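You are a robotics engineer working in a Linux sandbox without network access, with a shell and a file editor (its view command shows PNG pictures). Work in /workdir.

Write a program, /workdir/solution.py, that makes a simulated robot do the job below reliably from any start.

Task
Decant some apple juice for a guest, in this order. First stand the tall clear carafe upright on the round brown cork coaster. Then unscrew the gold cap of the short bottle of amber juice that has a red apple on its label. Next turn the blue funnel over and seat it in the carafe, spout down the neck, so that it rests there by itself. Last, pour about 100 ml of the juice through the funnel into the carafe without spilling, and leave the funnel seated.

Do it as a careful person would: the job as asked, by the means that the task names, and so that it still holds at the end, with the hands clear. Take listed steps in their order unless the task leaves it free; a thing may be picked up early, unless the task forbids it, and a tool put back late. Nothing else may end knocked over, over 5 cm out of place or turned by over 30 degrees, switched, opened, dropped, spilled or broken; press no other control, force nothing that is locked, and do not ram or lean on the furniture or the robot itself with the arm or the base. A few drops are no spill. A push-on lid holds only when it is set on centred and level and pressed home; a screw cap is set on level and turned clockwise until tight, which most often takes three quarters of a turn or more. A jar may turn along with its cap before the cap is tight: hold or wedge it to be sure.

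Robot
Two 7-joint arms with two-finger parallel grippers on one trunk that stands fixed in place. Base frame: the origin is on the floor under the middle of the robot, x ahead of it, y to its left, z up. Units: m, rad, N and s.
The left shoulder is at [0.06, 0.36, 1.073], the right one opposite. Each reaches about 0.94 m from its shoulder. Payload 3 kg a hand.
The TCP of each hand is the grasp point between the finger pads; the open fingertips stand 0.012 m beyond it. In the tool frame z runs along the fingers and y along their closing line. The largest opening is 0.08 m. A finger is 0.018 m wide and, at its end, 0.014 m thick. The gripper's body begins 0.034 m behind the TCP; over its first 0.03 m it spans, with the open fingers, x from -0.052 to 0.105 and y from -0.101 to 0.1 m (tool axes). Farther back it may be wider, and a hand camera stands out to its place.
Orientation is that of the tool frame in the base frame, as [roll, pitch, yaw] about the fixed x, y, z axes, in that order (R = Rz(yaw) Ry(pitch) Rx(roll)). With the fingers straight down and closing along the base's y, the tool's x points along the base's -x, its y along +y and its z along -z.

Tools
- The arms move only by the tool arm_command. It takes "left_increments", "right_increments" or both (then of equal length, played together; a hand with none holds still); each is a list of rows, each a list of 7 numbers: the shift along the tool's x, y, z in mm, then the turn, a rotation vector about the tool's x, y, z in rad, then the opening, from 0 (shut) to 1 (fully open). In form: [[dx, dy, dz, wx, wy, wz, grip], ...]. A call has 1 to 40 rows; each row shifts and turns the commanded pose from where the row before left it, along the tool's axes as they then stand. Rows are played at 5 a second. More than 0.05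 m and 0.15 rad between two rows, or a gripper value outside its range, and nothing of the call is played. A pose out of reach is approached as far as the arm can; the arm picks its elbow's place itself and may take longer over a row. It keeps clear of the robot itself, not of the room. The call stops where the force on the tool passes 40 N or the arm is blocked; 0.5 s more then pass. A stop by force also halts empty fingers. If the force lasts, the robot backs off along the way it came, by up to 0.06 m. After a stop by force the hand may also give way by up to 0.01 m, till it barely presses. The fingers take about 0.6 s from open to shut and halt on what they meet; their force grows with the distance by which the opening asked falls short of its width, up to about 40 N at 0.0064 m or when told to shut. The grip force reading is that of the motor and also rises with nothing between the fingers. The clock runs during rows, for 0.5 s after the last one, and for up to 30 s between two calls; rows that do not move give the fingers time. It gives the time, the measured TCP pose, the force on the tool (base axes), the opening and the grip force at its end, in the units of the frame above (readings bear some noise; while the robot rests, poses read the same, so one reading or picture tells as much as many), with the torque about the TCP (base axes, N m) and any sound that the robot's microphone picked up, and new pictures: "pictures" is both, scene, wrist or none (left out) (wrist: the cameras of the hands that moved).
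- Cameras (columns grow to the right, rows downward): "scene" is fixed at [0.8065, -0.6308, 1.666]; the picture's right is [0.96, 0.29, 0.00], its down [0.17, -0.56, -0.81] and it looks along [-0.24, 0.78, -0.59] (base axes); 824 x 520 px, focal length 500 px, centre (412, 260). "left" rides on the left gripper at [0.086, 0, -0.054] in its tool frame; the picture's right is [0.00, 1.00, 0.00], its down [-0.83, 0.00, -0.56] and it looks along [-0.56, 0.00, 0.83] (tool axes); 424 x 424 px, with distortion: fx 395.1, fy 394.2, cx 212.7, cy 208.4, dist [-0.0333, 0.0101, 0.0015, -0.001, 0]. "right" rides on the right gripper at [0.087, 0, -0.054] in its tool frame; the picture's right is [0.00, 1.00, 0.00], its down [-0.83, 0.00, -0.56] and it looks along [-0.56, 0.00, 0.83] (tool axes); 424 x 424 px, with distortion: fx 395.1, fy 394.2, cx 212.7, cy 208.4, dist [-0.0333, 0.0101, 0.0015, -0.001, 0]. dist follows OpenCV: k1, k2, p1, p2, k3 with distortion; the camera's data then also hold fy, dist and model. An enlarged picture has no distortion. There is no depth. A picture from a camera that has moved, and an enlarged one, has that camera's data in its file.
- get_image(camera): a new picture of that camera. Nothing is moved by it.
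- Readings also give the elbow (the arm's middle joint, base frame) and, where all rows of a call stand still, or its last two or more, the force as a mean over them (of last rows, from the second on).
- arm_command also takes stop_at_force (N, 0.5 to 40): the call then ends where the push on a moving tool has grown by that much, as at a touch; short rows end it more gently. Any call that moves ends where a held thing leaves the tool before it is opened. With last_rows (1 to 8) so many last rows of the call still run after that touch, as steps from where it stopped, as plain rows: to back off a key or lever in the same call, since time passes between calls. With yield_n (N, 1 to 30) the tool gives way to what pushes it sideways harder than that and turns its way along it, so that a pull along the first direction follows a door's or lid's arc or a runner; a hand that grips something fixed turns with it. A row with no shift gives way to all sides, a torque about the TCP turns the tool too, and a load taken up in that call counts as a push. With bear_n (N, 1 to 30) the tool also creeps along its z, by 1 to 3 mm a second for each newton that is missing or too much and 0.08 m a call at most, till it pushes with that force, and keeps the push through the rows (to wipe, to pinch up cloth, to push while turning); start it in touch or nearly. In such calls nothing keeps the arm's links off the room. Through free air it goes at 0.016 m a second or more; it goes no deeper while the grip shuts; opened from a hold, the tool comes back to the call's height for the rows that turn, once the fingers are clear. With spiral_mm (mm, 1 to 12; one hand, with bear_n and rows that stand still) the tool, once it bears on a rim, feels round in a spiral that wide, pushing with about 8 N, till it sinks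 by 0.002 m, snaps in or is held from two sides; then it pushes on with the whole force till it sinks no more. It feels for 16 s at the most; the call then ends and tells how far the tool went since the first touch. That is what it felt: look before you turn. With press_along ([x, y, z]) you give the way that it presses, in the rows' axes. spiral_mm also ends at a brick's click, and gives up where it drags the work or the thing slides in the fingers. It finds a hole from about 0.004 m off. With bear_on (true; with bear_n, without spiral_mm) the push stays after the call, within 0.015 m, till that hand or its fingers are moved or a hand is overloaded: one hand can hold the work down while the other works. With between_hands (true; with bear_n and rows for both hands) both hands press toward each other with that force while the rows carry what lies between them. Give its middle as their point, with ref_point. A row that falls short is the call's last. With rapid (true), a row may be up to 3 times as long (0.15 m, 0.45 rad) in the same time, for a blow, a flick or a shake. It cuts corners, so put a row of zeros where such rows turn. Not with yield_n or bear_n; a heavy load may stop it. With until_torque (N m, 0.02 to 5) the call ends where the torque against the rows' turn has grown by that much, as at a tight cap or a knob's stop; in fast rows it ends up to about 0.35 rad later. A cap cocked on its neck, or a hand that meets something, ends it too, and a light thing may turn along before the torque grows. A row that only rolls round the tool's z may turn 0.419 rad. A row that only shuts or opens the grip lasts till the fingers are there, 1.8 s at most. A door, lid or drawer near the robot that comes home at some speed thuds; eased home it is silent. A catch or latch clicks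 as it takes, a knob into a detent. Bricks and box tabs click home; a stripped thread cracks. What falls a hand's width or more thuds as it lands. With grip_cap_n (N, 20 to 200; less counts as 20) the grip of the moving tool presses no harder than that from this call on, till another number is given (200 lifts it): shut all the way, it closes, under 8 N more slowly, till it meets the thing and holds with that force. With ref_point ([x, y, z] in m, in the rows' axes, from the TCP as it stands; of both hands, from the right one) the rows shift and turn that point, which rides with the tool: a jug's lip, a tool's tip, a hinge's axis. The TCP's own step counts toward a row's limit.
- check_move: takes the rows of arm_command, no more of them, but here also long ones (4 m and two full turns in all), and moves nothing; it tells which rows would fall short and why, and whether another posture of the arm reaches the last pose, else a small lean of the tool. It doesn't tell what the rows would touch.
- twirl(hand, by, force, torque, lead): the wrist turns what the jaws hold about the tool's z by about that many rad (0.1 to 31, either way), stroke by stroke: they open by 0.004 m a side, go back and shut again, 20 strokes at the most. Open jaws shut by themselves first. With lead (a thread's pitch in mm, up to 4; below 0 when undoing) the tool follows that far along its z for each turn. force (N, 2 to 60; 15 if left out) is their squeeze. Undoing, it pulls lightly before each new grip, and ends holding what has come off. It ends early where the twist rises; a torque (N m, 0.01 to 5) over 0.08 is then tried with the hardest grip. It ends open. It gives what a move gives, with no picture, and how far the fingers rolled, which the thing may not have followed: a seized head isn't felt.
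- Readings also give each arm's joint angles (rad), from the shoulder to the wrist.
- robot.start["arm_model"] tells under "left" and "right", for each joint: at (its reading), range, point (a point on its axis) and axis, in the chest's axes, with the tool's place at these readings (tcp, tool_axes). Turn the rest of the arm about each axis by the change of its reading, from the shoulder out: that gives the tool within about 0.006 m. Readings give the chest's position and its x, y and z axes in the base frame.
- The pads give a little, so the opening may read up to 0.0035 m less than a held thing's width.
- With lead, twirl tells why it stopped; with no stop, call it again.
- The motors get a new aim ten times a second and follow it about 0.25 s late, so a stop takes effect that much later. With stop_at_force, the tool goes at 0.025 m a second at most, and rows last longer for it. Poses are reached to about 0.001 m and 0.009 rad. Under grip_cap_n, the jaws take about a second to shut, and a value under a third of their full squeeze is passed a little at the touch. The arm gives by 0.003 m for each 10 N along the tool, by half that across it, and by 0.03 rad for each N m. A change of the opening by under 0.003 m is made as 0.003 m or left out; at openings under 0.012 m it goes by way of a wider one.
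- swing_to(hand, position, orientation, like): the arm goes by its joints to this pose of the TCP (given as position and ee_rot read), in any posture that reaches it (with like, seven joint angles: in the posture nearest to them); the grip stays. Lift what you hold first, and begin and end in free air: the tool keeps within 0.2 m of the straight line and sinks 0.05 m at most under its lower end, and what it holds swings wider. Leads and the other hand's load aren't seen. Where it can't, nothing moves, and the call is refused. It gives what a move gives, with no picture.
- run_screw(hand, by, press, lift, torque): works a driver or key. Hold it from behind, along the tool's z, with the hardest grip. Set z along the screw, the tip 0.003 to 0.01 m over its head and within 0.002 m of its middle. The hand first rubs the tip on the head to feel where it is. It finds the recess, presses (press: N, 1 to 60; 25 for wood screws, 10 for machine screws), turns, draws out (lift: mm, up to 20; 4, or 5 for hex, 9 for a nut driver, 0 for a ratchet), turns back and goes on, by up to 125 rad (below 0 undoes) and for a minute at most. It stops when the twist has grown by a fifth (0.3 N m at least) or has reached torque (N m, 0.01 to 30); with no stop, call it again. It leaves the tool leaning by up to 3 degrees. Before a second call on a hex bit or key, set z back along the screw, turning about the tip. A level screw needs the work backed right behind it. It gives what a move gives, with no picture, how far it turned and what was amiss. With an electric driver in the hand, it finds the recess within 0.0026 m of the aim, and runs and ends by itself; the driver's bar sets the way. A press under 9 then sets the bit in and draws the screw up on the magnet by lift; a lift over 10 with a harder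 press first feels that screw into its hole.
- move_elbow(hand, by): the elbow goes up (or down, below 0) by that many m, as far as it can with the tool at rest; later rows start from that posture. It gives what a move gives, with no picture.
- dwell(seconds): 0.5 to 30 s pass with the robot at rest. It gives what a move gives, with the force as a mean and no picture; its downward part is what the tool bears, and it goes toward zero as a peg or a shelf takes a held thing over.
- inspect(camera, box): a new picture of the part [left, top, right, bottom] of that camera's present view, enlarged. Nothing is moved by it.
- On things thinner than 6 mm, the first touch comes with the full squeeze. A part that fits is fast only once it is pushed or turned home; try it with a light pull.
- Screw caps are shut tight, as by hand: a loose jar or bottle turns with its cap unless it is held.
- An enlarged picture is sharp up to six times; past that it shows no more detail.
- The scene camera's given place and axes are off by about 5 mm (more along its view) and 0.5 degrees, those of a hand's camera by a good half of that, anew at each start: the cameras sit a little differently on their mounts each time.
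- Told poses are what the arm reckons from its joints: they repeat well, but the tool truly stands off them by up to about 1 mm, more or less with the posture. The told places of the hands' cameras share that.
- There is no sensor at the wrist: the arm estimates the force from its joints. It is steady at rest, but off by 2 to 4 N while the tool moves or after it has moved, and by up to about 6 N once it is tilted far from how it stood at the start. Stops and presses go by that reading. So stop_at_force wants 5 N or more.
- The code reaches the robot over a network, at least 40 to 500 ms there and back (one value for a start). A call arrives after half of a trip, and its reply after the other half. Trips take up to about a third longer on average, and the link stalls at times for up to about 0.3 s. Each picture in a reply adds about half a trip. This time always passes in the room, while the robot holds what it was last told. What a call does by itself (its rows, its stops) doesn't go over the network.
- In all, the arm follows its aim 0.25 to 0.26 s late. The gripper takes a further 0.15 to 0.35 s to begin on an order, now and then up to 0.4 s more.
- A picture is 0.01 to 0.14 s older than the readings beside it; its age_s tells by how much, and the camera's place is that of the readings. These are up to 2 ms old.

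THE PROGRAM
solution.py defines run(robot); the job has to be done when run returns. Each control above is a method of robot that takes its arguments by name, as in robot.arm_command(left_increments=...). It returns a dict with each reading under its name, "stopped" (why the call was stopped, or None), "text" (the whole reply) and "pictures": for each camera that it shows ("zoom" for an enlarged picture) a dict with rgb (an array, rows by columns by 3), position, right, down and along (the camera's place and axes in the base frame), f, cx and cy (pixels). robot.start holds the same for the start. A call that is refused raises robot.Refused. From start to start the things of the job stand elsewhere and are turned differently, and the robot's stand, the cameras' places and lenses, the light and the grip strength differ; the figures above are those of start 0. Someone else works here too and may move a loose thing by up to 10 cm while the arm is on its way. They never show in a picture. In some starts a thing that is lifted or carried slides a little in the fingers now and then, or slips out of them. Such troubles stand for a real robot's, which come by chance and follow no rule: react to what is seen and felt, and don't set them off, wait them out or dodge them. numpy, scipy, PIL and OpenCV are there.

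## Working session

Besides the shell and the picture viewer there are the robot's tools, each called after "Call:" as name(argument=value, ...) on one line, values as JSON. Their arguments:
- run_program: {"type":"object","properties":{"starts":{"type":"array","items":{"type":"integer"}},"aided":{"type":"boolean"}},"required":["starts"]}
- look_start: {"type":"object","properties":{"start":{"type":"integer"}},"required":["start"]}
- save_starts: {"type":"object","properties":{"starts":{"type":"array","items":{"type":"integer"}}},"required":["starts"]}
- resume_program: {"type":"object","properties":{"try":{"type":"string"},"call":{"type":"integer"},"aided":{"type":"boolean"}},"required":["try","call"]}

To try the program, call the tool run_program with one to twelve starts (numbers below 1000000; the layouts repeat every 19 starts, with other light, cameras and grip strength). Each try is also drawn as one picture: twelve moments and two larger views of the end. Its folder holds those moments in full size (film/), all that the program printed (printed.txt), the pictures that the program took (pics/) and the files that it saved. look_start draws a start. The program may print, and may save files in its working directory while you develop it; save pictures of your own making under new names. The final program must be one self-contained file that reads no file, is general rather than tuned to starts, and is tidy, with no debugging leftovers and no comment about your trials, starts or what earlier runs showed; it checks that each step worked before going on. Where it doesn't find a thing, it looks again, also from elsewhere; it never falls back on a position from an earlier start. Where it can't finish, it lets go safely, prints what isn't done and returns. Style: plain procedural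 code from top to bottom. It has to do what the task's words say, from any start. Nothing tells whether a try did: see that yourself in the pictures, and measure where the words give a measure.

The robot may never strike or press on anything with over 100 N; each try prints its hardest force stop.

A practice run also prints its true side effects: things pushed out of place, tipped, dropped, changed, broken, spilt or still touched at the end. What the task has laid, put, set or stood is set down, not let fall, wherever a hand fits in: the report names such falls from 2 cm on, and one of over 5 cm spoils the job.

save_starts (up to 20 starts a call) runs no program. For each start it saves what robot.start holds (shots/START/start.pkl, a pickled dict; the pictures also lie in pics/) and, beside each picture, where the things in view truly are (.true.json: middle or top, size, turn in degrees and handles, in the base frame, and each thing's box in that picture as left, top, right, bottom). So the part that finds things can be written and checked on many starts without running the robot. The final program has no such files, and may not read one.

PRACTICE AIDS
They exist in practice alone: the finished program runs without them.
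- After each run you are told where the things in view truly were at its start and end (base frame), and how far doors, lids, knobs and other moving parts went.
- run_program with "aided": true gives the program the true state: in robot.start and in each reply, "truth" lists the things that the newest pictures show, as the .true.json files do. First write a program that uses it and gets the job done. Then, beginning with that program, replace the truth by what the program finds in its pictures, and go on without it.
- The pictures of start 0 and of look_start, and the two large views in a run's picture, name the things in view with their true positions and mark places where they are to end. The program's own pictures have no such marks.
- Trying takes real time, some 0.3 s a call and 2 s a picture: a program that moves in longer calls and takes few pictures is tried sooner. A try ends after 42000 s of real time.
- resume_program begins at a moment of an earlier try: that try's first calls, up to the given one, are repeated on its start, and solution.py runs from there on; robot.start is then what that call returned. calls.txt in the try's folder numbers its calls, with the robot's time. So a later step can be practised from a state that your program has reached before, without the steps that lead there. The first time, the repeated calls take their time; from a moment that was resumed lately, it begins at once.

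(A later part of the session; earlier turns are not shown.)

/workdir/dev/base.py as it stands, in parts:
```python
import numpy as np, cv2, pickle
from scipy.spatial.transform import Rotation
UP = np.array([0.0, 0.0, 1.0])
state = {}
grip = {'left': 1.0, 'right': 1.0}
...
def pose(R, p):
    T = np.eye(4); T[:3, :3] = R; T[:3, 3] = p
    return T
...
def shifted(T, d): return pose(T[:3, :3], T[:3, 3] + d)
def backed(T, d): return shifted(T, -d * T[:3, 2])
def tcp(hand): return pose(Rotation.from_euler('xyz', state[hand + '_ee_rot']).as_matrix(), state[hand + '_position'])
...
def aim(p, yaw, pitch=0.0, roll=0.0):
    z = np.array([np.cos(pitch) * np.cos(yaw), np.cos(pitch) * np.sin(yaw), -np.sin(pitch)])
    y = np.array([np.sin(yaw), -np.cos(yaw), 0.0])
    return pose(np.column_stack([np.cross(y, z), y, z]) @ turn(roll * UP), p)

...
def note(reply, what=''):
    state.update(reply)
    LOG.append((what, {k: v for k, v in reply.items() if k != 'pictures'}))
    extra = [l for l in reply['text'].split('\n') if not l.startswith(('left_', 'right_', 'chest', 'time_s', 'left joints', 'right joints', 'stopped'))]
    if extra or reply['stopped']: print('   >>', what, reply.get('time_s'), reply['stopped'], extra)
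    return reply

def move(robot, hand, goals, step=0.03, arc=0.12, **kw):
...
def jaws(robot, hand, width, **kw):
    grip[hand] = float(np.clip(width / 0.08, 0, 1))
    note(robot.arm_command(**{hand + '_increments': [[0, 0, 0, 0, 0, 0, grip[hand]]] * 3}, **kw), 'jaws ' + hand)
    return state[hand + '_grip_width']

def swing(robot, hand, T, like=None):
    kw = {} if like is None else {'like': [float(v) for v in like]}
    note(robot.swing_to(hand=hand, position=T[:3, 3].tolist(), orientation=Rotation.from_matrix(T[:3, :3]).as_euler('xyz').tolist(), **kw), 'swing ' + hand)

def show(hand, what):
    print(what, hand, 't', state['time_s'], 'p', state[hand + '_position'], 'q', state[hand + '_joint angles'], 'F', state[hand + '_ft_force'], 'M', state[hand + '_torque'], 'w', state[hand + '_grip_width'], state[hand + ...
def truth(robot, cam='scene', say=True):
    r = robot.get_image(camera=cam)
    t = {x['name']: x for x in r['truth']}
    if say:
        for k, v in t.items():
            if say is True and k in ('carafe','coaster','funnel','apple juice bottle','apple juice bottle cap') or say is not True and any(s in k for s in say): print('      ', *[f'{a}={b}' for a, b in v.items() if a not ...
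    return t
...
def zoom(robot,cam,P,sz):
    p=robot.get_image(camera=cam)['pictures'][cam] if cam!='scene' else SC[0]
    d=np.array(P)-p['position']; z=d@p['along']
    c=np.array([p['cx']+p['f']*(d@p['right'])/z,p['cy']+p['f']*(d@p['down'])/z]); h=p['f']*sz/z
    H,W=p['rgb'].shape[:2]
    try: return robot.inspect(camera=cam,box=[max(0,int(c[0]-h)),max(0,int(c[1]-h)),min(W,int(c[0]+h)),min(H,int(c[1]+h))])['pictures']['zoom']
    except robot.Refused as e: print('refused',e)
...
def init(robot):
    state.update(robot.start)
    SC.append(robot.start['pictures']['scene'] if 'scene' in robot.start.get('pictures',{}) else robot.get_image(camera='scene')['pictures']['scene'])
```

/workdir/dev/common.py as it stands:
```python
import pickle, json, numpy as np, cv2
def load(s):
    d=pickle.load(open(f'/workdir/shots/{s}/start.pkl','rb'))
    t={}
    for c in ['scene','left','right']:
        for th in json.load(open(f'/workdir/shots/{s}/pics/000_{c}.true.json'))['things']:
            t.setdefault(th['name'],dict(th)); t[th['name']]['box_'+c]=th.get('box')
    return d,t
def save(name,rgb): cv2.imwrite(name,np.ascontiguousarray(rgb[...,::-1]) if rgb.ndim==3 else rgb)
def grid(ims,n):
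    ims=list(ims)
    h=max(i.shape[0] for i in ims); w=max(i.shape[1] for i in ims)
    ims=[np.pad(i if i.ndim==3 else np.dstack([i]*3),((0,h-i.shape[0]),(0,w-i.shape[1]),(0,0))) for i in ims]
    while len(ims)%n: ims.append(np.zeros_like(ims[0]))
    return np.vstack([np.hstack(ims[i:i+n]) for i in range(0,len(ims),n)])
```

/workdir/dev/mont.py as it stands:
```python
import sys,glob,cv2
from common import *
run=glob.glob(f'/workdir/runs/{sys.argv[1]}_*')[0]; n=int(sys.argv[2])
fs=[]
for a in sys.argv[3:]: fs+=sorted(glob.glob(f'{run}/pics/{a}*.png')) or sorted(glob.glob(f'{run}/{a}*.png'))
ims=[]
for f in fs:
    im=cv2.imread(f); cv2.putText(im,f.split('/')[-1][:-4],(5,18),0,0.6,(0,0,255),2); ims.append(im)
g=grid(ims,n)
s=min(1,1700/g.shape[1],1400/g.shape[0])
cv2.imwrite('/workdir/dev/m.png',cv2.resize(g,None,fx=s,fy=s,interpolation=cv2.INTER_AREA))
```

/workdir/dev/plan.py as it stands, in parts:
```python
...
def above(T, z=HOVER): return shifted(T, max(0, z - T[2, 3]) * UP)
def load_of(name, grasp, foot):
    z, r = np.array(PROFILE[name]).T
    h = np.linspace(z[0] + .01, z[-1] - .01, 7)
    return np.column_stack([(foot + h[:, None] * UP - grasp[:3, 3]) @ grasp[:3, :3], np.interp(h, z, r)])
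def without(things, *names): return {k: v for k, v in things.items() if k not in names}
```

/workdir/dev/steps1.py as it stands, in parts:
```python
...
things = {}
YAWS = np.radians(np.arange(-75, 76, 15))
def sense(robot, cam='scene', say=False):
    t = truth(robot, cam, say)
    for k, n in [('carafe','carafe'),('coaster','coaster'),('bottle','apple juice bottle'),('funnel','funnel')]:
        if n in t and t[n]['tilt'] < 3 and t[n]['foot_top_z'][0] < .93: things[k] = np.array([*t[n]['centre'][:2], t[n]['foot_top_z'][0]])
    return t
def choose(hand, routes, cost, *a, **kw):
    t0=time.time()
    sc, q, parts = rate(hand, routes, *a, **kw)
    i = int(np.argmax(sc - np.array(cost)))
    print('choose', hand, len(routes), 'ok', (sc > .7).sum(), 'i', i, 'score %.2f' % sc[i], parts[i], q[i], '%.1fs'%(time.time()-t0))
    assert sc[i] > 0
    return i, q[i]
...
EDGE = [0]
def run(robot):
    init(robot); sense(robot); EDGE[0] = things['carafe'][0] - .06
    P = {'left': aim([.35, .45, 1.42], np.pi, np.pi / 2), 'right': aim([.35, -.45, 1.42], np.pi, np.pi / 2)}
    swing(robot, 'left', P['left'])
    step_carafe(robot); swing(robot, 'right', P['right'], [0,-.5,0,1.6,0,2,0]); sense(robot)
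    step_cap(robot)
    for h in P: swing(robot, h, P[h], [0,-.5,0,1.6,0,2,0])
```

View /workdir/dev/m.png

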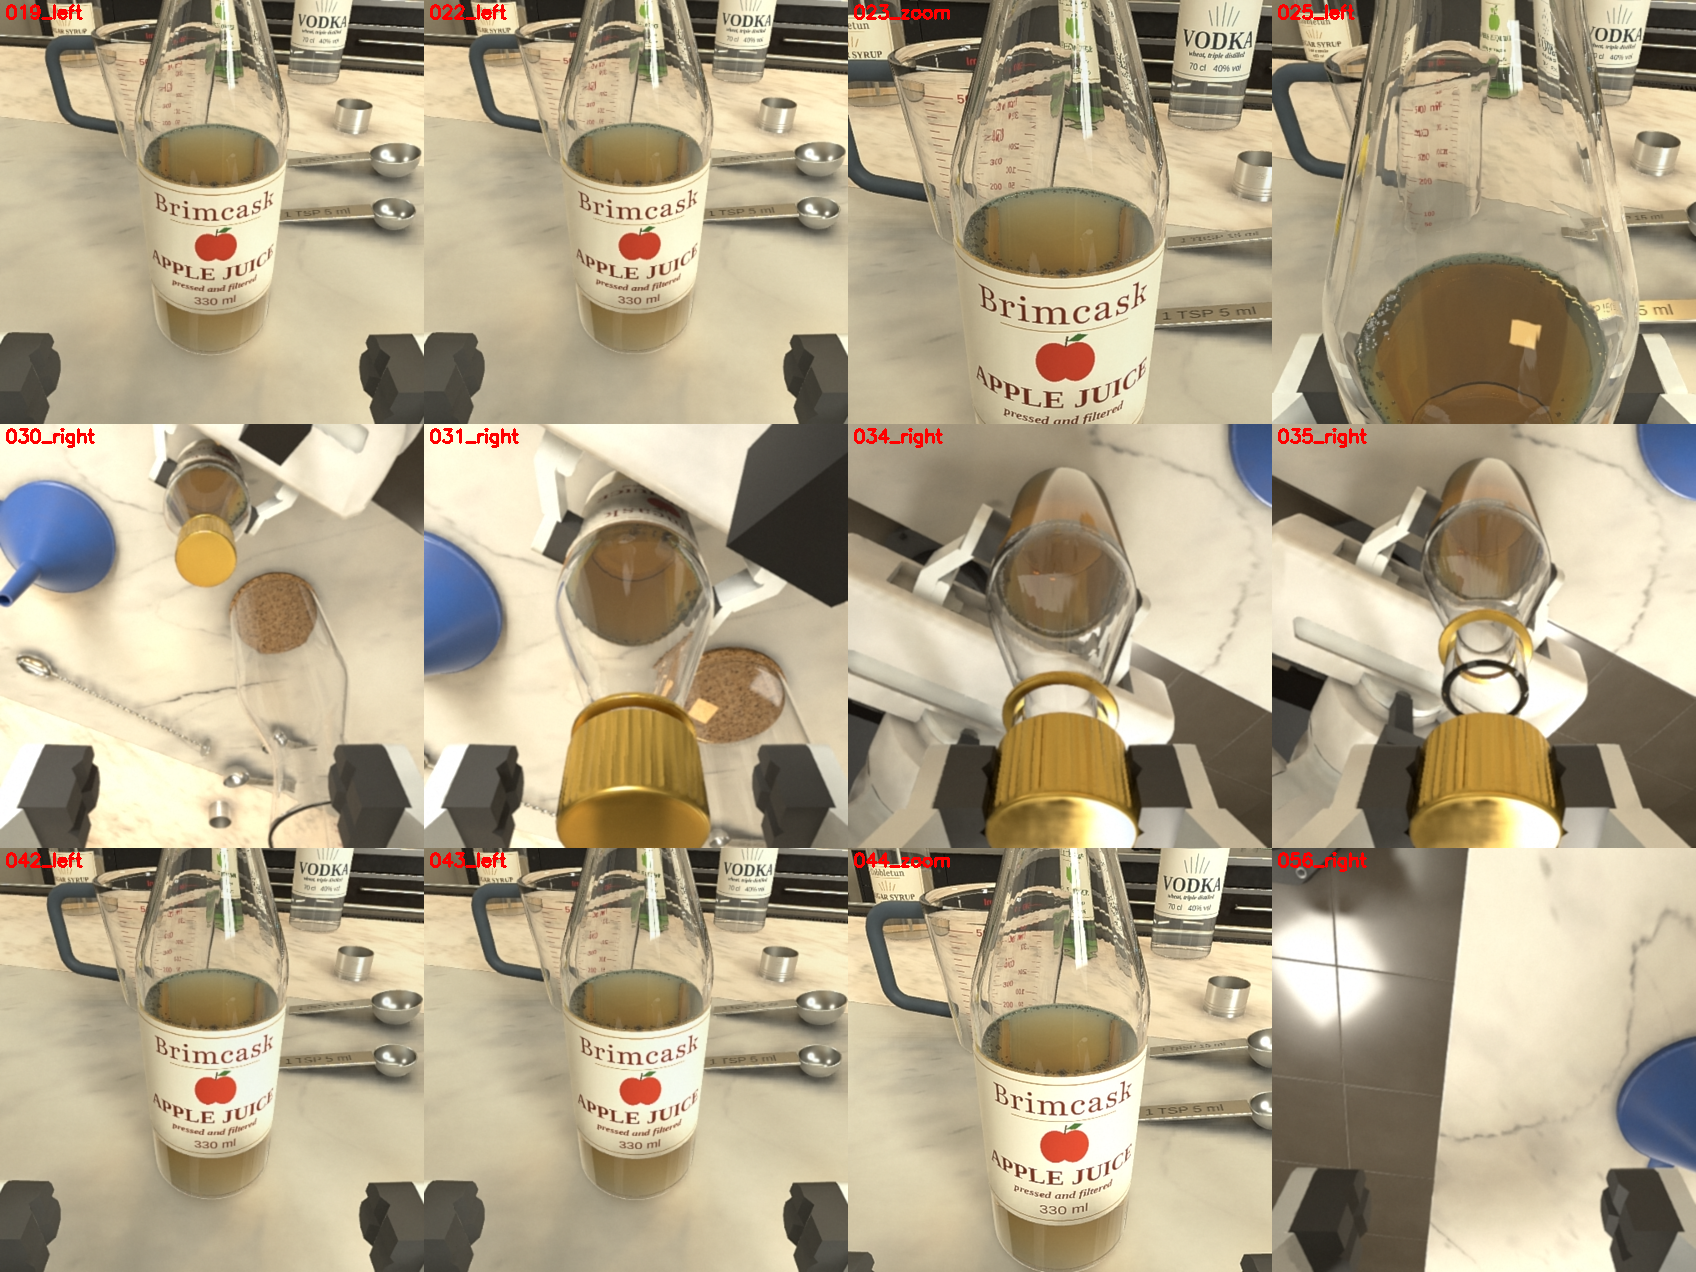

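```bash
cd /workdir/dev; python3 - <<'E'
s=open('steps1.py').read()
open('steps0.py','w').write(s[:s.index('def run(robot)')])
E
sed -i 's/^import numpy as np, cv2, pickle/import numpy as np, cv2, pickle, warnings\nwarnings.simplefilter("ignore")/' base.py
cat > steps2.py <<'E'
def rim_grasp(centre, yaw, roll, pitch=np.radians(55)):
    out = -np.array([np.cos(yaw), np.sin(yaw), 0])
    return aim(centre + .0478 * out - .018 * UP, yaw, pitch, roll)
def step_funnel(robot):
    f = things['funnel']; rest = without(things, 'funnel', 'coaster')
    spot = np.array([.56, -.1, 1.2])
    routes, cost = [], []
    for a in YAWS:
        for b in YAWS[(np.abs(YAWS - a) < .8) & (YAWS > .7)]:
            for s in (-1, 1):
                G = backed(aim(f + .095 * UP, a), .003)
                routes.append([above(backed(G, .09)), backed(G, .09), G, above(G, 1.2), backed(aim(spot, b), .003), backed(aim(spot, b, 0, s * np.pi / 2), .003), backed(aim(spot, b, 0, s * np.pi), .003)]); cost.append(.05 * (abs(a) - b))
    i, q = choose('right', routes, cost, rest, load_of('funnel', G, f), (2, 9)); r = routes[i]
    swing(robot, 'right', r[0], q); grip['right'] = .7; move(robot, 'right', r[1:2], pictures='wrist'); move(robot, 'right', r[2:3], step=.015); jaws(robot, 'right', 0, pictures='wrist'); show('right', 'spout'); sense(robot, say=['funnel'])
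    move(robot, 'right', r[3:6], step=.02, arc=.1); sense(robot, say=['funnel']); move(robot, 'right', r[6:], arc=.1, pictures='wrist'); sense(robot, say=['funnel']); show('right', 'flipped')
    rim = spot + .095 * UP; seat = things['carafe'] + .288 * UP
    routes, cost = [], []
    for a in np.radians(np.arange(-135, 46, 15)):
        for b in YAWS[np.abs(YAWS - a) < 1.3]:
            for roll in (-np.pi / 2, np.pi / 2):
                G = rim_grasp(rim, a, roll); S = rim_grasp(seat, b, roll)
                routes.append([backed(G, .1), G, above(G, 1.32), above(S, 1.32), S, backed(S, .1)]); cost.append(.02 * abs(a - b))
    i, q = choose('left', routes, cost, without(rest, 'carafe')); l = routes[i]
    swing(robot, 'left', l[0], q); jaws(robot, 'left', .036, pictures='both'); move(robot, 'left', l[1:2], step=.012, pictures='both')
    jaws(robot, 'left', 0, grip_cap_n=20); show('left', 'rim'); show('right', 'rim'); sense(robot, say=['funnel'])
    jaws(robot, 'right', .06); show('left', 'alone'); sense(robot, 'left', say=['funnel']); move(robot, 'right', [backed(tcp('right'), .1)], pictures='both')
    move(robot, 'left', l[2:4], step=.02); sense(robot, say=['funnel'])
    move(robot, 'left', [shifted(l[4], .015 * UP)], step=.012); sense(robot, say=['funnel']); show('left', 'near')
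    move(robot, 'left', [shifted(l[4], -.01 * UP)], step=.002, stop_at_force=5); show('left', 'seat'); sense(robot, say=['funnel', 'carafe'])
    jaws(robot, 'left', .03); sense(robot, say=['funnel', 'carafe']); move(robot, 'left', l[5:], step=.012, pictures='both'); sense(robot, say=['funnel', 'carafe'])
def run(robot):
    init(robot); sense(robot)
    step_funnel(robot)
E
cat base.py plan.py steps0.py steps2.py > ../solution.py
```

```text
(no output)
```

Call:
resume_program(try="006_start0", call=48, aided=true)

```text
start 0: the program ran to its end; ended at 199 s after 29 calls; force stops 0; side effects: apple juice/cap on the floor; apple juice/cap was dropped, not set down; picture: runs/007_start0/film.png
truly, at the start (base frame, m): carafe middle [0.645, -0.03, 1.045], turned -90.0 degrees; coaster middle [0.729, 0.086, 0.923], turned -177.0 degrees; apple juice bottle middle [0.795, 0.304, 1.016], turned -71.0 degrees; funnel middle [0.765, -0.16, 0.982], turned -90.0 degrees
truly, at the end (base frame, m): carafe middle [0.73, 0.086, 1.051], turned -90.0 degrees; coaster middle [0.729, 0.086, 0.923], turned -177.0 degrees; apple juice bottle middle [0.796, 0.304, 1.016], turned -72.0 degrees; funnel middle [0.722, 0.083, 1.153], turned -150.0 degrees; measuring teaspoon middle [0.899, 0.235, 0.923], turned -81.0 degrees; measuring tablespoon middle [0.983, 0.226, 0.925], turned -86.0 degrees
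0.908, 0.422] F [-2.7, -4.7, 1.3] M [-0.1, 0.21, 0.05] w 0.0162 39.8
       name=funnel centre=[0.771, -0.166, 0.983] yaw=-91.0 tilt=1 foot_top_z=[0.92, 1.047]
       name=funnel centre=[0.592, -0.108, 1.207] yaw=-105.0 tilt=90 foot_top_z=[1.118, 1.295]
       name=funnel centre=[0.553, -0.098, 1.231] yaw=-150.0 tilt=179 foot_top_z=[1.168, 1.295]
flipped right t 170.8 p [0.5586, -0.1024, 1.2001] q [-0.23, -0.213, 0.4, 2.361, 1.88, 1.267, -2.19] F [-0.8, -3.7, -2.0] M [0.25, 0.01, -0.16] w 0.0162 40.4
choose left 156 ok 81 i 21 score 1.12 [1.5 1.5 1.5 1.5 1.5] [ 0.617 -0.12  -0.078  1.648  0.436  1.184  0.722] 0.3s
rim left t 181.9 p [0.5468, -0.0534, 1.277] q [0.6, -0.024, 0.019, 1.747, 0.452, 0.979, 0.707] F [-1.1, 1.0, -0.9] M [0.03, -0.26, -0.19] w 0.003 20.0
rim right t 181.9 p [0.5591, -0.1028, 1.2012] q [-0.23, -0.215, 0.4, 2.361, 1.883, 1.265, -2.194] F [1.2, -6.9, 0.4] M [0.44, -0.07, 0.06] w 0.0162 39.6
       name=funnel centre=[0.553, -0.099, 1.232] yaw=-150.0 tilt=177 foot_top_z=[1.166, 1.299]
alone left t 183.7 p [0.5472, -0.0539, 1.2773] q [0.6, -0.023, 0.019, 1.745, 0.457, 0.977, 0.705] F [1.4, 1.1, -0.8] M [-0.31, -0.08, -0.28] w 0.003 20.0
       name=funnel centre=[0.554, -0.1, 1.233] yaw=-150.0 tilt=178 foot_top_z=[1.167, 1.298]
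       name=funnel centre=[0.724, 0.086, 1.277] yaw=-149.0 tilt=178 foot_top_z=[1.212, 1.342]
       name=funnel centre=[0.724, 0.086, 1.166] yaw=-150.0 tilt=178 foot_top_z=[1.101, 1.232]
near left t 192.0 p [0.7175, 0.1323, 1.2103] q [0.318, 0.26, -0.127, 1.499, 0.627, 1.166, 0.269] F [0.3, -0.4, -1.0] M [-0.16, -0.15, -0.29] w 0.003 19.9
   >> move left 194.7 stopped in row 10 (left hand): the force on the tool changed by as much as was asked; the commanded pose now lies on the row's line, as far along as the tool got []
seat left t 194.7 p [0.7176, 0.1328, 1.1974] q [0.316, 0.26, -0.124, 1.531, 0.635, 1.14, 0.25] F [-0.5, -1.2, 1.1] M [-0.15, -0.21, -0.15] w 0.003 19.9
       name=carafe centre=[0.731, 0.088, 1.051] yaw=-90.0 tilt=1 foot_top_z=[0.925, 1.177]
       name=funnel centre=[0.724, 0.086, 1.154] yaw=-150.0 tilt=178 foot_top_z=[1.089, 1.219]
       name=carafe centre=[0.73, 0.086, 1.051] yaw=-90.0 tilt=0 foot_top_z=[0.926, 1.176]
       name=funnel centre=[0.722, 0.083, 1.153] yaw=-150.0 tilt=177 foot_top_z=[1.087, 1.22]
       name=carafe centre=[0.73, 0.086, 1.051] yaw=-90.0 tilt=0 foot_top_z=[0.926, 1.176]
       name=funnel centre=[0.722, 0.083, 1.153] yaw=-150.0 tilt=177 foot_top_z=[1.087, 1.22]
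```

```bash
cd /workdir; cat runs/007*/printed.txt | sed 's/q \[[^]]*\]//' | head -14
```

```text
choose right 30 ok 9 i 16 score 1.09 [1.5 1.5 1.5 1.5 1.5] [-0.264 -0.131  0.343  1.884  1.829  0.738  1.286] 0.2s
spout right t 158.7 p [0.763, -0.1624, 1.0149]  F [-2.7, -4.7, 1.3] M [-0.1, 0.21, 0.05] w 0.0162 39.8
       name=funnel centre=[0.771, -0.166, 0.983] yaw=-91.0 tilt=1 foot_top_z=[0.92, 1.047]
       name=funnel centre=[0.592, -0.108, 1.207] yaw=-105.0 tilt=90 foot_top_z=[1.118, 1.295]
       name=funnel centre=[0.553, -0.098, 1.231] yaw=-150.0 tilt=179 foot_top_z=[1.168, 1.295]
flipped right t 170.8 p [0.5586, -0.1024, 1.2001]  F [-0.8, -3.7, -2.0] M [0.25, 0.01, -0.16] w 0.0162 40.4
choose left 156 ok 81 i 21 score 1.12 [1.5 1.5 1.5 1.5 1.5] [ 0.617 -0.12  -0.078  1.648  0.436  1.184  0.722] 0.3s
rim left t 181.9 p [0.5468, -0.0534, 1.277]  F [-1.1, 1.0, -0.9] M [0.03, -0.26, -0.19] w 0.003 20.0
rim right t 181.9 p [0.5591, -0.1028, 1.2012]  F [1.2, -6.9, 0.4] M [0.44, -0.07, 0.06] w 0.0162 39.6
       name=funnel centre=[0.553, -0.099, 1.232] yaw=-150.0 tilt=177 foot_top_z=[1.166, 1.299]
alone left t 183.7 p [0.5472, -0.0539, 1.2773]  F [1.4, 1.1, -0.8] M [-0.31, -0.08, -0.28] w 0.003 20.0
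       name=funnel centre=[0.554, -0.1, 1.233] yaw=-150.0 tilt=178 foot_top_z=[1.167, 1.298]
       name=funnel centre=[0.724, 0.086, 1.277] yaw=-149.0 tilt=178 foot_top_z=[1.212, 1.342]
       name=funnel centre=[0.724, 0.086, 1.166] yaw=-150.0 tilt=178 foot_top_z=[1.101, 1.232]
```

```bash
cd /workdir/dev; tail -2 ../runs/007*/calls.txt; cat > steps3.py <<'E'
CAM = pose(np.array([[0, 1, 0], [-.827, 0, -.5622], [-.5622, 0, .827]]).T, [.0865, 0, -.054])
def gaze(target, yaw, pitch, dist, roll=0.0):
    C = aim(target, yaw, pitch, roll); C = backed(C, dist)
    C = pose(np.column_stack([C[:3, 1], -C[:3, 0], C[:3, 2]]), C[:3, 3])
    return C @ np.linalg.inv(CAM)
def tipped(rim, yaw, side, tilt, off=None):
    T = aim([0, 0, 0], yaw, 0, side * tilt); d = side * aim([0, 0, 0], yaw)[:3, 1]
    off = np.interp(tilt, [0, .5, .96], [.15, .08, .018])
    mouth = rim + (.026 + .06 * np.cos(tilt)) * UP - off * d
    return backed(shifted(T, mouth - .113 * T[:3, 0]), .004)
def step_pour(robot):
    home = things['bottle']; rim = things['carafe'] + .2895 * UP; things['seated'] = rim - .125 * UP
    rest = without(things, 'bottle', 'coaster', 'funnel')
    routes, cost, key = [], [], []
    for a in YAWS:
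        G = backed(aim(home + .08 * UP, a), .004)
        for b in YAWS[np.abs(YAWS - a) < 1.1]:
            for side in (-1, 1):
                U = tipped(rim, b, side, 0)
                routes.append([above(backed(G, .09)), backed(G, .09), G, above(G, U[2, 3])] + [tipped(rim, b, side, t) for t in (0, .5, .96, 1.3, 1.62)]); cost.append(.05 * (abs(a) + abs(b))); key.append((b, side))
    i, q = choose('left', routes, cost, without(rest, 'seated'), load_of('bottle', G, home), (2, 6)); r = routes[i]; b, side = key[i]; print(key[i])
    views = [gaze(things['carafe'] + .02 * UP, a, p, .25) for a in YAWS for p in (.45, .6)]
    views = [[above(v), v] for v in views]
    j, qv = choose('right', views, [abs(a - .9) * .2 + p*.2 for a in YAWS for p in (.45, .6)], rest)
    swing(robot, 'right', views[j][0], qv); grip['right'] = 1; move(robot, 'right', views[j][1:], pictures='wrist')
    swing(robot, 'left', r[0], q); grip['left'] = 1; move(robot, 'left', r[1:2], pictures='wrist')
    move(robot, 'left', r[2:3], step=.015); jaws(robot, 'left', 0, grip_cap_n=200, pictures='wrist'); move(robot, 'left', r[3:7], step=.015, arc=.08, pictures='both')
    for t in range(58, 88, 2):
        move(robot, 'left', [tipped(rim, b, side, np.radians(t))], arc=.02); note(robot.dwell(seconds=1), 'dwell'); f = state['left_ft_force']; note(robot.dwell(seconds=3), 'dwell2'); print(t, state['time_s'], f, state['left_ft_force'], state['left_torque'])
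        if t in (74, 78, 82, 86): robot.get_image(camera='left'); robot.get_image(camera='right')
    zoom(robot, 'right', things['carafe'] + .02 * UP, .07)
    move(robot, 'left', [tipped(rim, b, side, .96)] + r[5:1:-1], step=.015, arc=.08, pictures='wrist'); jaws(robot, 'left', .08); move(robot, 'left', r[1:2], pictures='wrist')
    sense(robot, say=['carafe', 'bottle', 'juice', 'funnel'])
def run(robot):
    init(robot); sense(robot); grip['left'] = .4; grip['right'] = .75
    move(robot, 'left', [above(backed(tcp('left'), .05))]); move(robot, 'right', [above(tcp('right'))])
    swing(robot, 'right', aim([.35, -.45, 1.42], np.pi, np.pi / 2), [0,-.5,0,1.6,0,2,0])
    step_pour(robot)
E
cat base.py plan.py steps0.py steps3.py > ../solution.py
```

```text
76 199.0 s arm_command
77 199.1 s get_image
```

Call:
resume_program(try="007_start0", call=77, aided=true)

```text
start 0: the program ran to its end; ended at 344 s after 71 calls; force stops 1, the hardest at 68 N; side effects: apple juice/cap on the floor; spilled 20 ml or g; apple juice/cap was dropped, not set down; something was spilt; picture: runs/008_start0/film.png
truly, at the start (base frame, m): carafe middle [0.645, -0.03, 1.045], turned -90.0 degrees; coaster middle [0.729, 0.086, 0.923], turned -177.0 degrees; apple juice bottle middle [0.795, 0.304, 1.016], turned -71.0 degrees; funnel middle [0.765, -0.16, 0.982], turned -90.0 degrees
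truly, at the end (base frame, m): carafe middle [0.73, 0.087, 1.051], turned -90.0 degrees; coaster middle [0.729, 0.086, 0.923], turned -177.0 degrees; apple juice bottle middle [0.802, 0.302, 1.016], turned -67.0 degrees; funnel middle [0.722, 0.084, 1.153], turned -150.0 degrees; measuring teaspoon middle [0.899, 0.235, 0.923], turned -81.0 degrees; bar spoon middle [0.94, -0.011, 0.932], turned -95.0 degrees; measuring tablespoon middle [0.983, 0.226, 0.925], turned -86.0 degrees; measuring jug middle [0.97, 0.423, 0.974], turned -78.0 degrees; single shot measure middle [1.085, 0.225, 0.933], turned -100.0 degrees
choose left 158 ok 17 i 97 score 0.72 [0.98  0.668 1.3   1.5   1.5  ] [ 0.501 -0.156 -0.335  1.89  -1.969  0.471 -1.186] 0.3s
(np.float64(0.2617993877991494), 1)
choose right 22 ok 5 i 19 score 1.08 [1.5   1.5   1.333 1.5   1.5  ] [ 0.716 -0.07  -0.299  1.817  1.787  0.647  1.274] 0.1s
   >> move left 227.2 stopped in row 7 (left hand): the held thing left the tool; the commanded pose is now the measured one []
58 243.9 [0.1, 0.6, -4.3] [0.1, 0.7, -4.3] [-0.75, 0.0, -0.16]
60 250.1 [-0.3, 1.7, -4.9] [-0.7, 1.7, -4.9] [-0.67, -0.24, -0.17]
62 256.2 [-0.7, -0.6, -5.7] [-0.7, -0.7, -5.8] [-0.62, -0.33, 0.14]
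64 262.3 [-0.6, -0.3, -4.9] [-0.6, -0.2, -4.8] [-0.61, -0.19, 0.0]
66 268.5 [1.1, -1.6, -5.1] [1.3, -1.3, -5.1] [-0.61, -0.08, 0.17]
68 274.6 [1.0, -0.7, -5.7] [1.3, -0.4, -5.6] [-0.74, -0.07, 0.09]
70 280.8 [-1.2, -0.8, -4.3] [-1.1, -0.7, -4.3] [-0.79, -0.04, 0.0]
72 286.9 [1.5, -0.3, -4.7] [1.6, -0.2, -4.5] [-0.65, -0.1, -0.13]
74 293.0 [0.4, -0.7, -6.8] [0.0, -0.9, -6.8] [-0.47, -0.39, -0.16]
76 299.5 [0.5, -0.5, -5.3] [0.5, -0.4, -5.3] [-0.6, -0.22, 0.06]
78 305.6 [0.1, 0.3, -5.9] [0.2, 0.2, -6.1] [-0.47, -0.26, -0.02]
80 312.0 [1.6, 1.1, -7.1] [1.2, 1.1, -7.1] [-0.61, -0.47, -0.06]
82 318.1 [0.5, 1.2, -5.5] [0.7, 1.1, -5.3] [-0.72, -0.21, -0.05]
84 324.5 [-0.3, 0.0, -6.0] [0.0, -0.1, -5.9] [-0.58, -0.34, -0.05]
86 330.8 [0.9, -0.2, -4.9] [0.8, -0.1, -4.7] [-0.52, -0.27, -0.03]
   >> move left 339.7 stopped in row 40 (left hand): the force on the tool passed its limit at 68 N (the readings are from after the stop); the commanded pose is now the measured one ['stops so far: 1, the hardest at 68 N']
   >> jaws left 342.6 None ['stops so far: 1, the hardest at 68 N']
   >> move left 344.2 None ['stops so far: 1, the hardest at 68 N']
       name=carafe centre=[0.73, 0.087, 1.051] yaw=-90.0 tilt=0 foot_top_z=[0.926, 1.176]
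       name=apple juice bottle centre=[0.802, 0.302, 1.016] yaw=-67.0 tilt=0 foot_top_z=[0.92, 1.113]
       name=funnel centre=[0.722, 0.084, 1.153] yaw=-150.0 tilt=177 foot_top_z=[1.086, 1.22]
```

```bash
cd /workdir; cat runs/008*/printed.txt | sed 's/q \[[^]]*\]//' | head -30; cd dev;  python3 mont.py 008 4 $(ls ../runs/008*/pics/*.png | xargs -n1 basename | grep -v "scene\|^000" | sed 's/.png//' | tail -12)
```

```text
choose left 158 ok 17 i 97 score 0.72 [0.98  0.668 1.3   1.5   1.5  ] [ 0.501 -0.156 -0.335  1.89  -1.969  0.471 -1.186] 0.3s
(np.float64(0.2617993877991494), 1)
choose right 22 ok 5 i 19 score 1.08 [1.5   1.5   1.333 1.5   1.5  ] [ 0.716 -0.07  -0.299  1.817  1.787  0.647  1.274] 0.1s
   >> move left 227.2 stopped in row 7 (left hand): the held thing left the tool; the commanded pose is now the measured one []
58 243.9 [0.1, 0.6, -4.3] [0.1, 0.7, -4.3] [-0.75, 0.0, -0.16]
60 250.1 [-0.3, 1.7, -4.9] [-0.7, 1.7, -4.9] [-0.67, -0.24, -0.17]
62 256.2 [-0.7, -0.6, -5.7] [-0.7, -0.7, -5.8] [-0.62, -0.33, 0.14]
64 262.3 [-0.6, -0.3, -4.9] [-0.6, -0.2, -4.8] [-0.61, -0.19, 0.0]
66 268.5 [1.1, -1.6, -5.1] [1.3, -1.3, -5.1] [-0.61, -0.08, 0.17]
68 274.6 [1.0, -0.7, -5.7] [1.3, -0.4, -5.6] [-0.74, -0.07, 0.09]
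70 280.8 [-1.2, -0.8, -4.3] [-1.1, -0.7, -4.3] [-0.79, -0.04, 0.0]
72 286.9 [1.5, -0.3, -4.7] [1.6, -0.2, -4.5] [-0.65, -0.1, -0.13]
74 293.0 [0.4, -0.7, -6.8] [0.0, -0.9, -6.8] [-0.47, -0.39, -0.16]
76 299.5 [0.5, -0.5, -5.3] [0.5, -0.4, -5.3] [-0.6, -0.22, 0.06]
78 305.6 [0.1, 0.3, -5.9] [0.2, 0.2, -6.1] [-0.47, -0.26, -0.02]
80 312.0 [1.6, 1.1, -7.1] [1.2, 1.1, -7.1] [-0.61, -0.47, -0.06]
82 318.1 [0.5, 1.2, -5.5] [0.7, 1.1, -5.3] [-0.72, -0.21, -0.05]
84 324.5 [-0.3, 0.0, -6.0] [0.0, -0.1, -5.9] [-0.58, -0.34, -0.05]
86 330.8 [0.9, -0.2, -4.9] [0.8, -0.1, -4.7] [-0.52, -0.27, -0.03]
   >> move left 339.7 stopped in row 40 (left hand): the force on the tool passed its limit at 68 N (the readings are from after the stop); the commanded pose is now the measured one ['stops so far: 1, the hardest at 68 N']
   >> jaws left 342.6 None ['stops so far: 1, the hardest at 68 N']
   >> move left 344.2 None ['stops so far: 1, the hardest at 68 N']
       name=carafe centre=[0.73, 0.087, 1.051] yaw=-90.0 tilt=0 foot_top_z=[0.926, 1.176]
       name=apple juice bottle centre=[0.802, 0.302, 1.016] yaw=-67.0 tilt=0 foot_top_z=[0.92, 1.113]
       name=funnel centre=[0.722, 0.084, 1.153] yaw=-150.0 tilt=177 foot_top_z=[1.086, 1.22]
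```

View /workdir/dev/m.png

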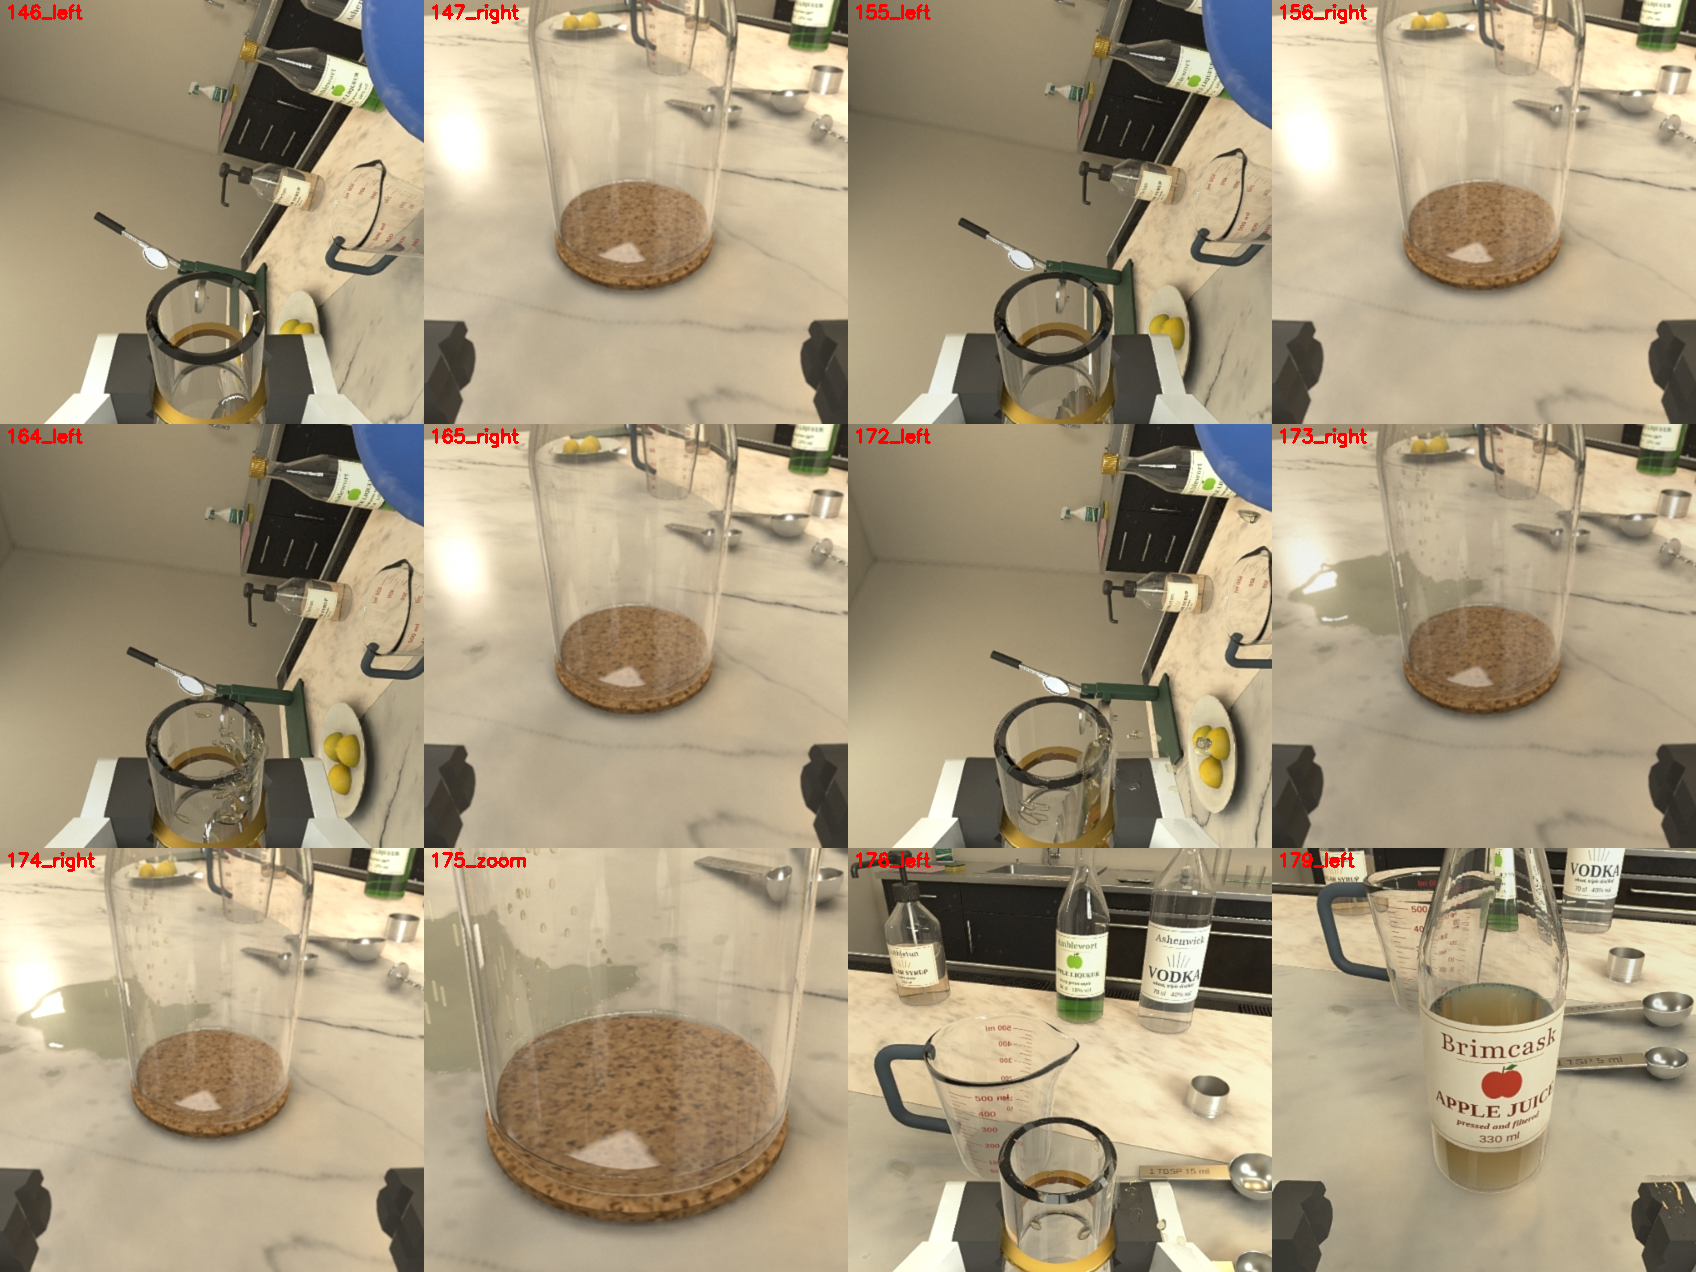

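```bash
cd /workdir/dev; sed -n 78,96p ../runs/008*/calls.txt | tr '\n' ';'; cat > e3.py <<'E'
def run(robot):
    init(robot); grip['left']=0.0
    show('left','start')
    for k in range(10):
        move(robot,'left',[shifted(tcp('left'),.015*UP)],step=0.016); show('left','up'); truth(robot,'scene',['bottle'])
E
cat base.py e3.py > ../solution.py
```

```text
78 200.1 s get_image;79 201.5 s arm_command;80 203.3 s arm_command;81 206.4 s swing_to;82 210.2 s swing_to;83 213.4 s arm_command;84 217.7 s swing_to;85 220.9 s arm_command;86 222.9 s arm_command;87 224.7 s arm_command;88 227.2 s arm_command;89 235.9 s arm_command;90 238.7 s arm_command;91 240.3 s dwell;92 243.9 s dwell;93 244.9 s arm_command;94 246.5 s dwell;95 250.1 s dwell;96 251.0 s arm_command;
```

Call:
resume_program(try="008_start0", call=87, aided=true)

```text
start 0: the program ran to its end; ended at 234 s after 21 calls; force stops 0; side effects: apple juice/cap on the floor; apple juice is still touched; apple juice/cap was dropped, not set down; picture: runs/009_start0/film.png
truly, at the start (base frame, m): carafe middle [0.645, -0.03, 1.045], turned -90.0 degrees; coaster middle [0.729, 0.086, 0.923], turned -177.0 degrees; apple juice bottle middle [0.795, 0.304, 1.016], turned -71.0 degrees; funnel middle [0.765, -0.16, 0.982], turned -90.0 degrees
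truly, at the end (base frame, m): carafe middle [0.73, 0.087, 1.051], turned -90.0 degrees; coaster middle [0.729, 0.086, 0.923], turned -177.0 degrees; apple juice bottle middle [0.797, 0.303, 1.166], turned -72.0 degrees; funnel middle [0.722, 0.084, 1.153], turned -150.0 degrees; measuring teaspoon middle [0.899, 0.235, 0.923], turned -81.0 degrees; measuring jug middle [0.97, 0.423, 0.974], turned -78.0 degrees; bar spoon middle [0.94, -0.011, 0.932], turned -95.0 degrees; measuring tablespoon middle [0.983, 0.226, 0.925], turned -86.0 degrees; single shot measure middle [1.085, 0.225, 0.933], turned -100.0 degrees
0.309, 1.937, -2.564, 0.84, -0.262] F [0.0, 0.7, -5.9] M [-0.26, -0.16, -0.22] w 0.0591 39.7
       name=apple juice bottle centre=[0.797, 0.304, 1.032] yaw=-72.0 tilt=0 foot_top_z=[0.935, 1.128]
up left t 226.9 p [0.793, 0.3024, 1.0287] q [0.44, 0.44, -0.312, 1.937, -2.559, 0.817, -0.281] F [1.2, -0.2, -5.5] M [-0.22, -0.11, -0.02] w 0.0591 40.1
       name=apple juice bottle centre=[0.797, 0.303, 1.046] yaw=-72.0 tilt=0 foot_top_z=[0.949, 1.142]
up left t 227.8 p [0.793, 0.3024, 1.0439] q [0.44, 0.412, -0.316, 1.934, -2.552, 0.794, -0.302] F [1.8, -0.7, -3.7] M [-0.34, 0.01, 0.03] w 0.0591 40.1
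       name=apple juice bottle centre=[0.797, 0.303, 1.061] yaw=-72.0 tilt=0 foot_top_z=[0.965, 1.158]
up left t 228.7 p [0.7933, 0.3025, 1.0593] q [0.44, 0.387, -0.318, 1.93, -2.545, 0.771, -0.325] F [0.0, 0.1, -5.9] M [-0.06, -0.11, -0.02] w 0.0591 39.6
       name=apple juice bottle centre=[0.797, 0.304, 1.076] yaw=-72.0 tilt=0 foot_top_z=[0.98, 1.173]
up left t 229.7 p [0.7933, 0.3028, 1.074] q [0.438, 0.363, -0.321, 1.923, -2.536, 0.747, -0.349] F [0.1, -0.4, -5.8] M [-0.21, -0.22, 0.03] w 0.0591 40.0
       name=apple juice bottle centre=[0.797, 0.304, 1.091] yaw=-72.0 tilt=0 foot_top_z=[0.995, 1.188]
up left t 230.6 p [0.7934, 0.3028, 1.089] q [0.438, 0.34, -0.323, 1.918, -2.525, 0.723, -0.372] F [0.6, -0.5, -4.7] M [-0.21, 0.06, 0.05] w 0.0591 40.0
       name=apple juice bottle centre=[0.797, 0.304, 1.106] yaw=-72.0 tilt=0 foot_top_z=[1.01, 1.203]
up left t 231.5 p [0.7932, 0.3023, 1.1041] q [0.438, 0.319, -0.326, 1.909, -2.515, 0.7, -0.396] F [1.4, -1.1, -5.0] M [-0.29, -0.23, 0.11] w 0.0591 39.7
       name=apple juice bottle centre=[0.797, 0.303, 1.121] yaw=-72.0 tilt=0 foot_top_z=[1.025, 1.218]
up left t 232.4 p [0.7934, 0.3023, 1.1199] q [0.436, 0.298, -0.328, 1.899, -2.501, 0.675, -0.424] F [1.1, 1.6, -6.1] M [-0.15, -0.13, -0.29] w 0.0591 39.8
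       name=apple juice bottle centre=[0.797, 0.303, 1.137] yaw=-72.0 tilt=0 foot_top_z=[1.04, 1.234]
up left t 233.3 p [0.7936, 0.3024, 1.1338] q [0.436, 0.279, -0.33, 1.888, -2.487, 0.651, -0.452] F [1.5, 1.6, -6.1] M [-0.18, -0.13, -0.15] w 0.0591 40.0
       name=apple juice bottle centre=[0.797, 0.303, 1.151] yaw=-72.0 tilt=0 foot_top_z=[1.055, 1.248]
up left t 234.2 p [0.7932, 0.3024, 1.149] q [0.435, 0.262, -0.333, 1.874, -2.471, 0.628, -0.48] F [-0.2, -0.5, -6.3] M [-0.17, -0.18, -0.07] w 0.0591 40.0
       name=apple juice bottle centre=[0.797, 0.303, 1.166] yaw=-72.0 tilt=0 foot_top_z=[1.07, 1.263]
```

```bash
cd /workdir; cat runs/009*/printed.txt | sed 's/q \[[^]]*\]//' | head -8
```

```text
start left t 224.7 p [0.7923, 0.3026, 0.9993]  F [0.6, 0.2, -0.3] M [-0.22, -0.07, 0.18] w 0.0591 40.1
up left t 226.0 p [0.7929, 0.3031, 1.0143]  F [0.0, 0.7, -5.9] M [-0.26, -0.16, -0.22] w 0.0591 39.7
       name=apple juice bottle centre=[0.797, 0.304, 1.032] yaw=-72.0 tilt=0 foot_top_z=[0.935, 1.128]
up left t 226.9 p [0.793, 0.3024, 1.0287]  F [1.2, -0.2, -5.5] M [-0.22, -0.11, -0.02] w 0.0591 40.1
       name=apple juice bottle centre=[0.797, 0.303, 1.046] yaw=-72.0 tilt=0 foot_top_z=[0.949, 1.142]
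up left t 227.8 p [0.793, 0.3024, 1.0439]  F [1.8, -0.7, -3.7] M [-0.34, 0.01, 0.03] w 0.0591 40.1
       name=apple juice bottle centre=[0.797, 0.303, 1.061] yaw=-72.0 tilt=0 foot_top_z=[0.965, 1.158]
up left t 228.7 p [0.7933, 0.3025, 1.0593]  F [0.0, 0.1, -5.9] M [-0.06, -0.11, -0.02] w 0.0591 39.6
```

```bash
cd /workdir/dev; tail -1 ../runs/009*/calls.txt; python3 - <<'E'
s=open('steps3.py').read()
open('steps3a.py','w').write(s[:s.index('def step_pour')])
E
cat > e4.py <<'E'
def run(robot):
    init(robot); sense(robot); grip['left']=0.0
    rim = things['carafe'] + .2895 * UP; b,side=0.2618,1
    T=tcp('left'); G=shifted(T,(1.0-T[2,3])*UP)
    r=[above(T,tipped(rim,b,side,0)[2,3])]+[tipped(rim, b, side, t) for t in (0, .5, .96)]
    robot.get_image(camera='left')
    assert move(robot, 'left', r, step=.015, arc=.08)
    for t in range(66, 85, 2):
        move(robot, 'left', [tipped(rim, b, side, np.radians(t))], arc=.02); fz=[]
        for k in range(3): note(robot.dwell(seconds=1), 'dwell'); fz.append((state['left_ft_force'][2],state['left_torque'][0]))
        print(t, state['time_s'], fz)
        if t>=70: zoom(robot,'scene',rim,.1); robot.inspect(camera='right',box=[100,100,324,324])
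    assert move(robot, 'left', r[::-1]+[shifted(G,.01*UP)], step=.015, arc=.08); move(robot,'left',[G],step=.003,stop_at_force=10,pictures='wrist'); jaws(robot, 'left', .08); move(robot, 'left', [backed(G,.09)], pictures='wrist')
    robot.inspect(camera='right',box=[100,100,324,324])
    sense(robot, say=['carafe', 'bottle', 'juice', 'funnel'])
E
cat base.py plan.py steps0.py steps3a.py e4.py > ../solution.py
```

```text
108 234.3 s get_image
```

Call:
resume_program(try="009_start0", call=108, aided=true)

```text
start 0: the program ran to its end; ended at 316 s after 66 calls; force stops 0; side effects: apple juice/cap on the floor; apple juice/cap was dropped, not set down; picture: runs/010_start0/film.png
truly, at the start (base frame, m): carafe middle [0.645, -0.03, 1.045], turned -90.0 degrees; coaster middle [0.729, 0.086, 0.923], turned -177.0 degrees; apple juice bottle middle [0.795, 0.304, 1.016], turned -71.0 degrees; funnel middle [0.765, -0.16, 0.982], turned -90.0 degrees
truly, at the end (base frame, m): carafe middle [0.73, 0.087, 1.051], turned -90.0 degrees; coaster middle [0.729, 0.086, 0.923], turned -177.0 degrees; apple juice bottle middle [0.797, 0.303, 1.016], turned -72.0 degrees; funnel middle [0.722, 0.084, 1.153], turned -150.0 degrees; measuring teaspoon middle [0.899, 0.235, 0.923], turned -81.0 degrees; bar spoon middle [0.94, -0.011, 0.932], turned -95.0 degrees; measuring tablespoon middle [0.983, 0.226, 0.925], turned -86.0 degrees; measuring jug middle [0.97, 0.423, 0.974], turned -78.0 degrees; single shot measure middle [1.085, 0.225, 0.933], turned -100.0 degrees
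66 247.7 [(-5.4, -0.26), (-5.6, -0.25), (-5.6, -0.25)]
68 253.4 [(-5.5, -0.19), (-5.8, -0.19), (-5.8, -0.2)]
70 259.1 [(-5.5, -0.16), (-5.5, -0.16), (-5.7, -0.16)]
72 265.1 [(-6.1, -0.23), (-6.1, -0.24), (-6.1, -0.23)]
74 271.2 [(-4.2, -0.24), (-4.2, -0.24), (-4.3, -0.24)]
76 277.2 [(-4.3, -0.37), (-4.3, -0.37), (-4.4, -0.37)]
78 283.2 [(-6.4, -0.08), (-6.3, -0.08), (-6.2, -0.09)]
80 289.2 [(-6.5, -0.14), (-6.6, -0.14), (-6.5, -0.14)]
82 295.4 [(-5.3, -0.28), (-5.3, -0.28), (-5.2, -0.28)]
84 301.3 [(-6.7, -0.29), (-6.7, -0.28), (-6.9, -0.28)]
       name=carafe centre=[0.73, 0.087, 1.051] yaw=-90.0 tilt=0 foot_top_z=[0.926, 1.176]
       name=apple juice bottle centre=[0.797, 0.303, 1.016] yaw=-72.0 tilt=0 foot_top_z=[0.92, 1.113]
       name=funnel centre=[0.722, 0.084, 1.153] yaw=-150.0 tilt=177 foot_top_z=[1.086, 1.22]
```

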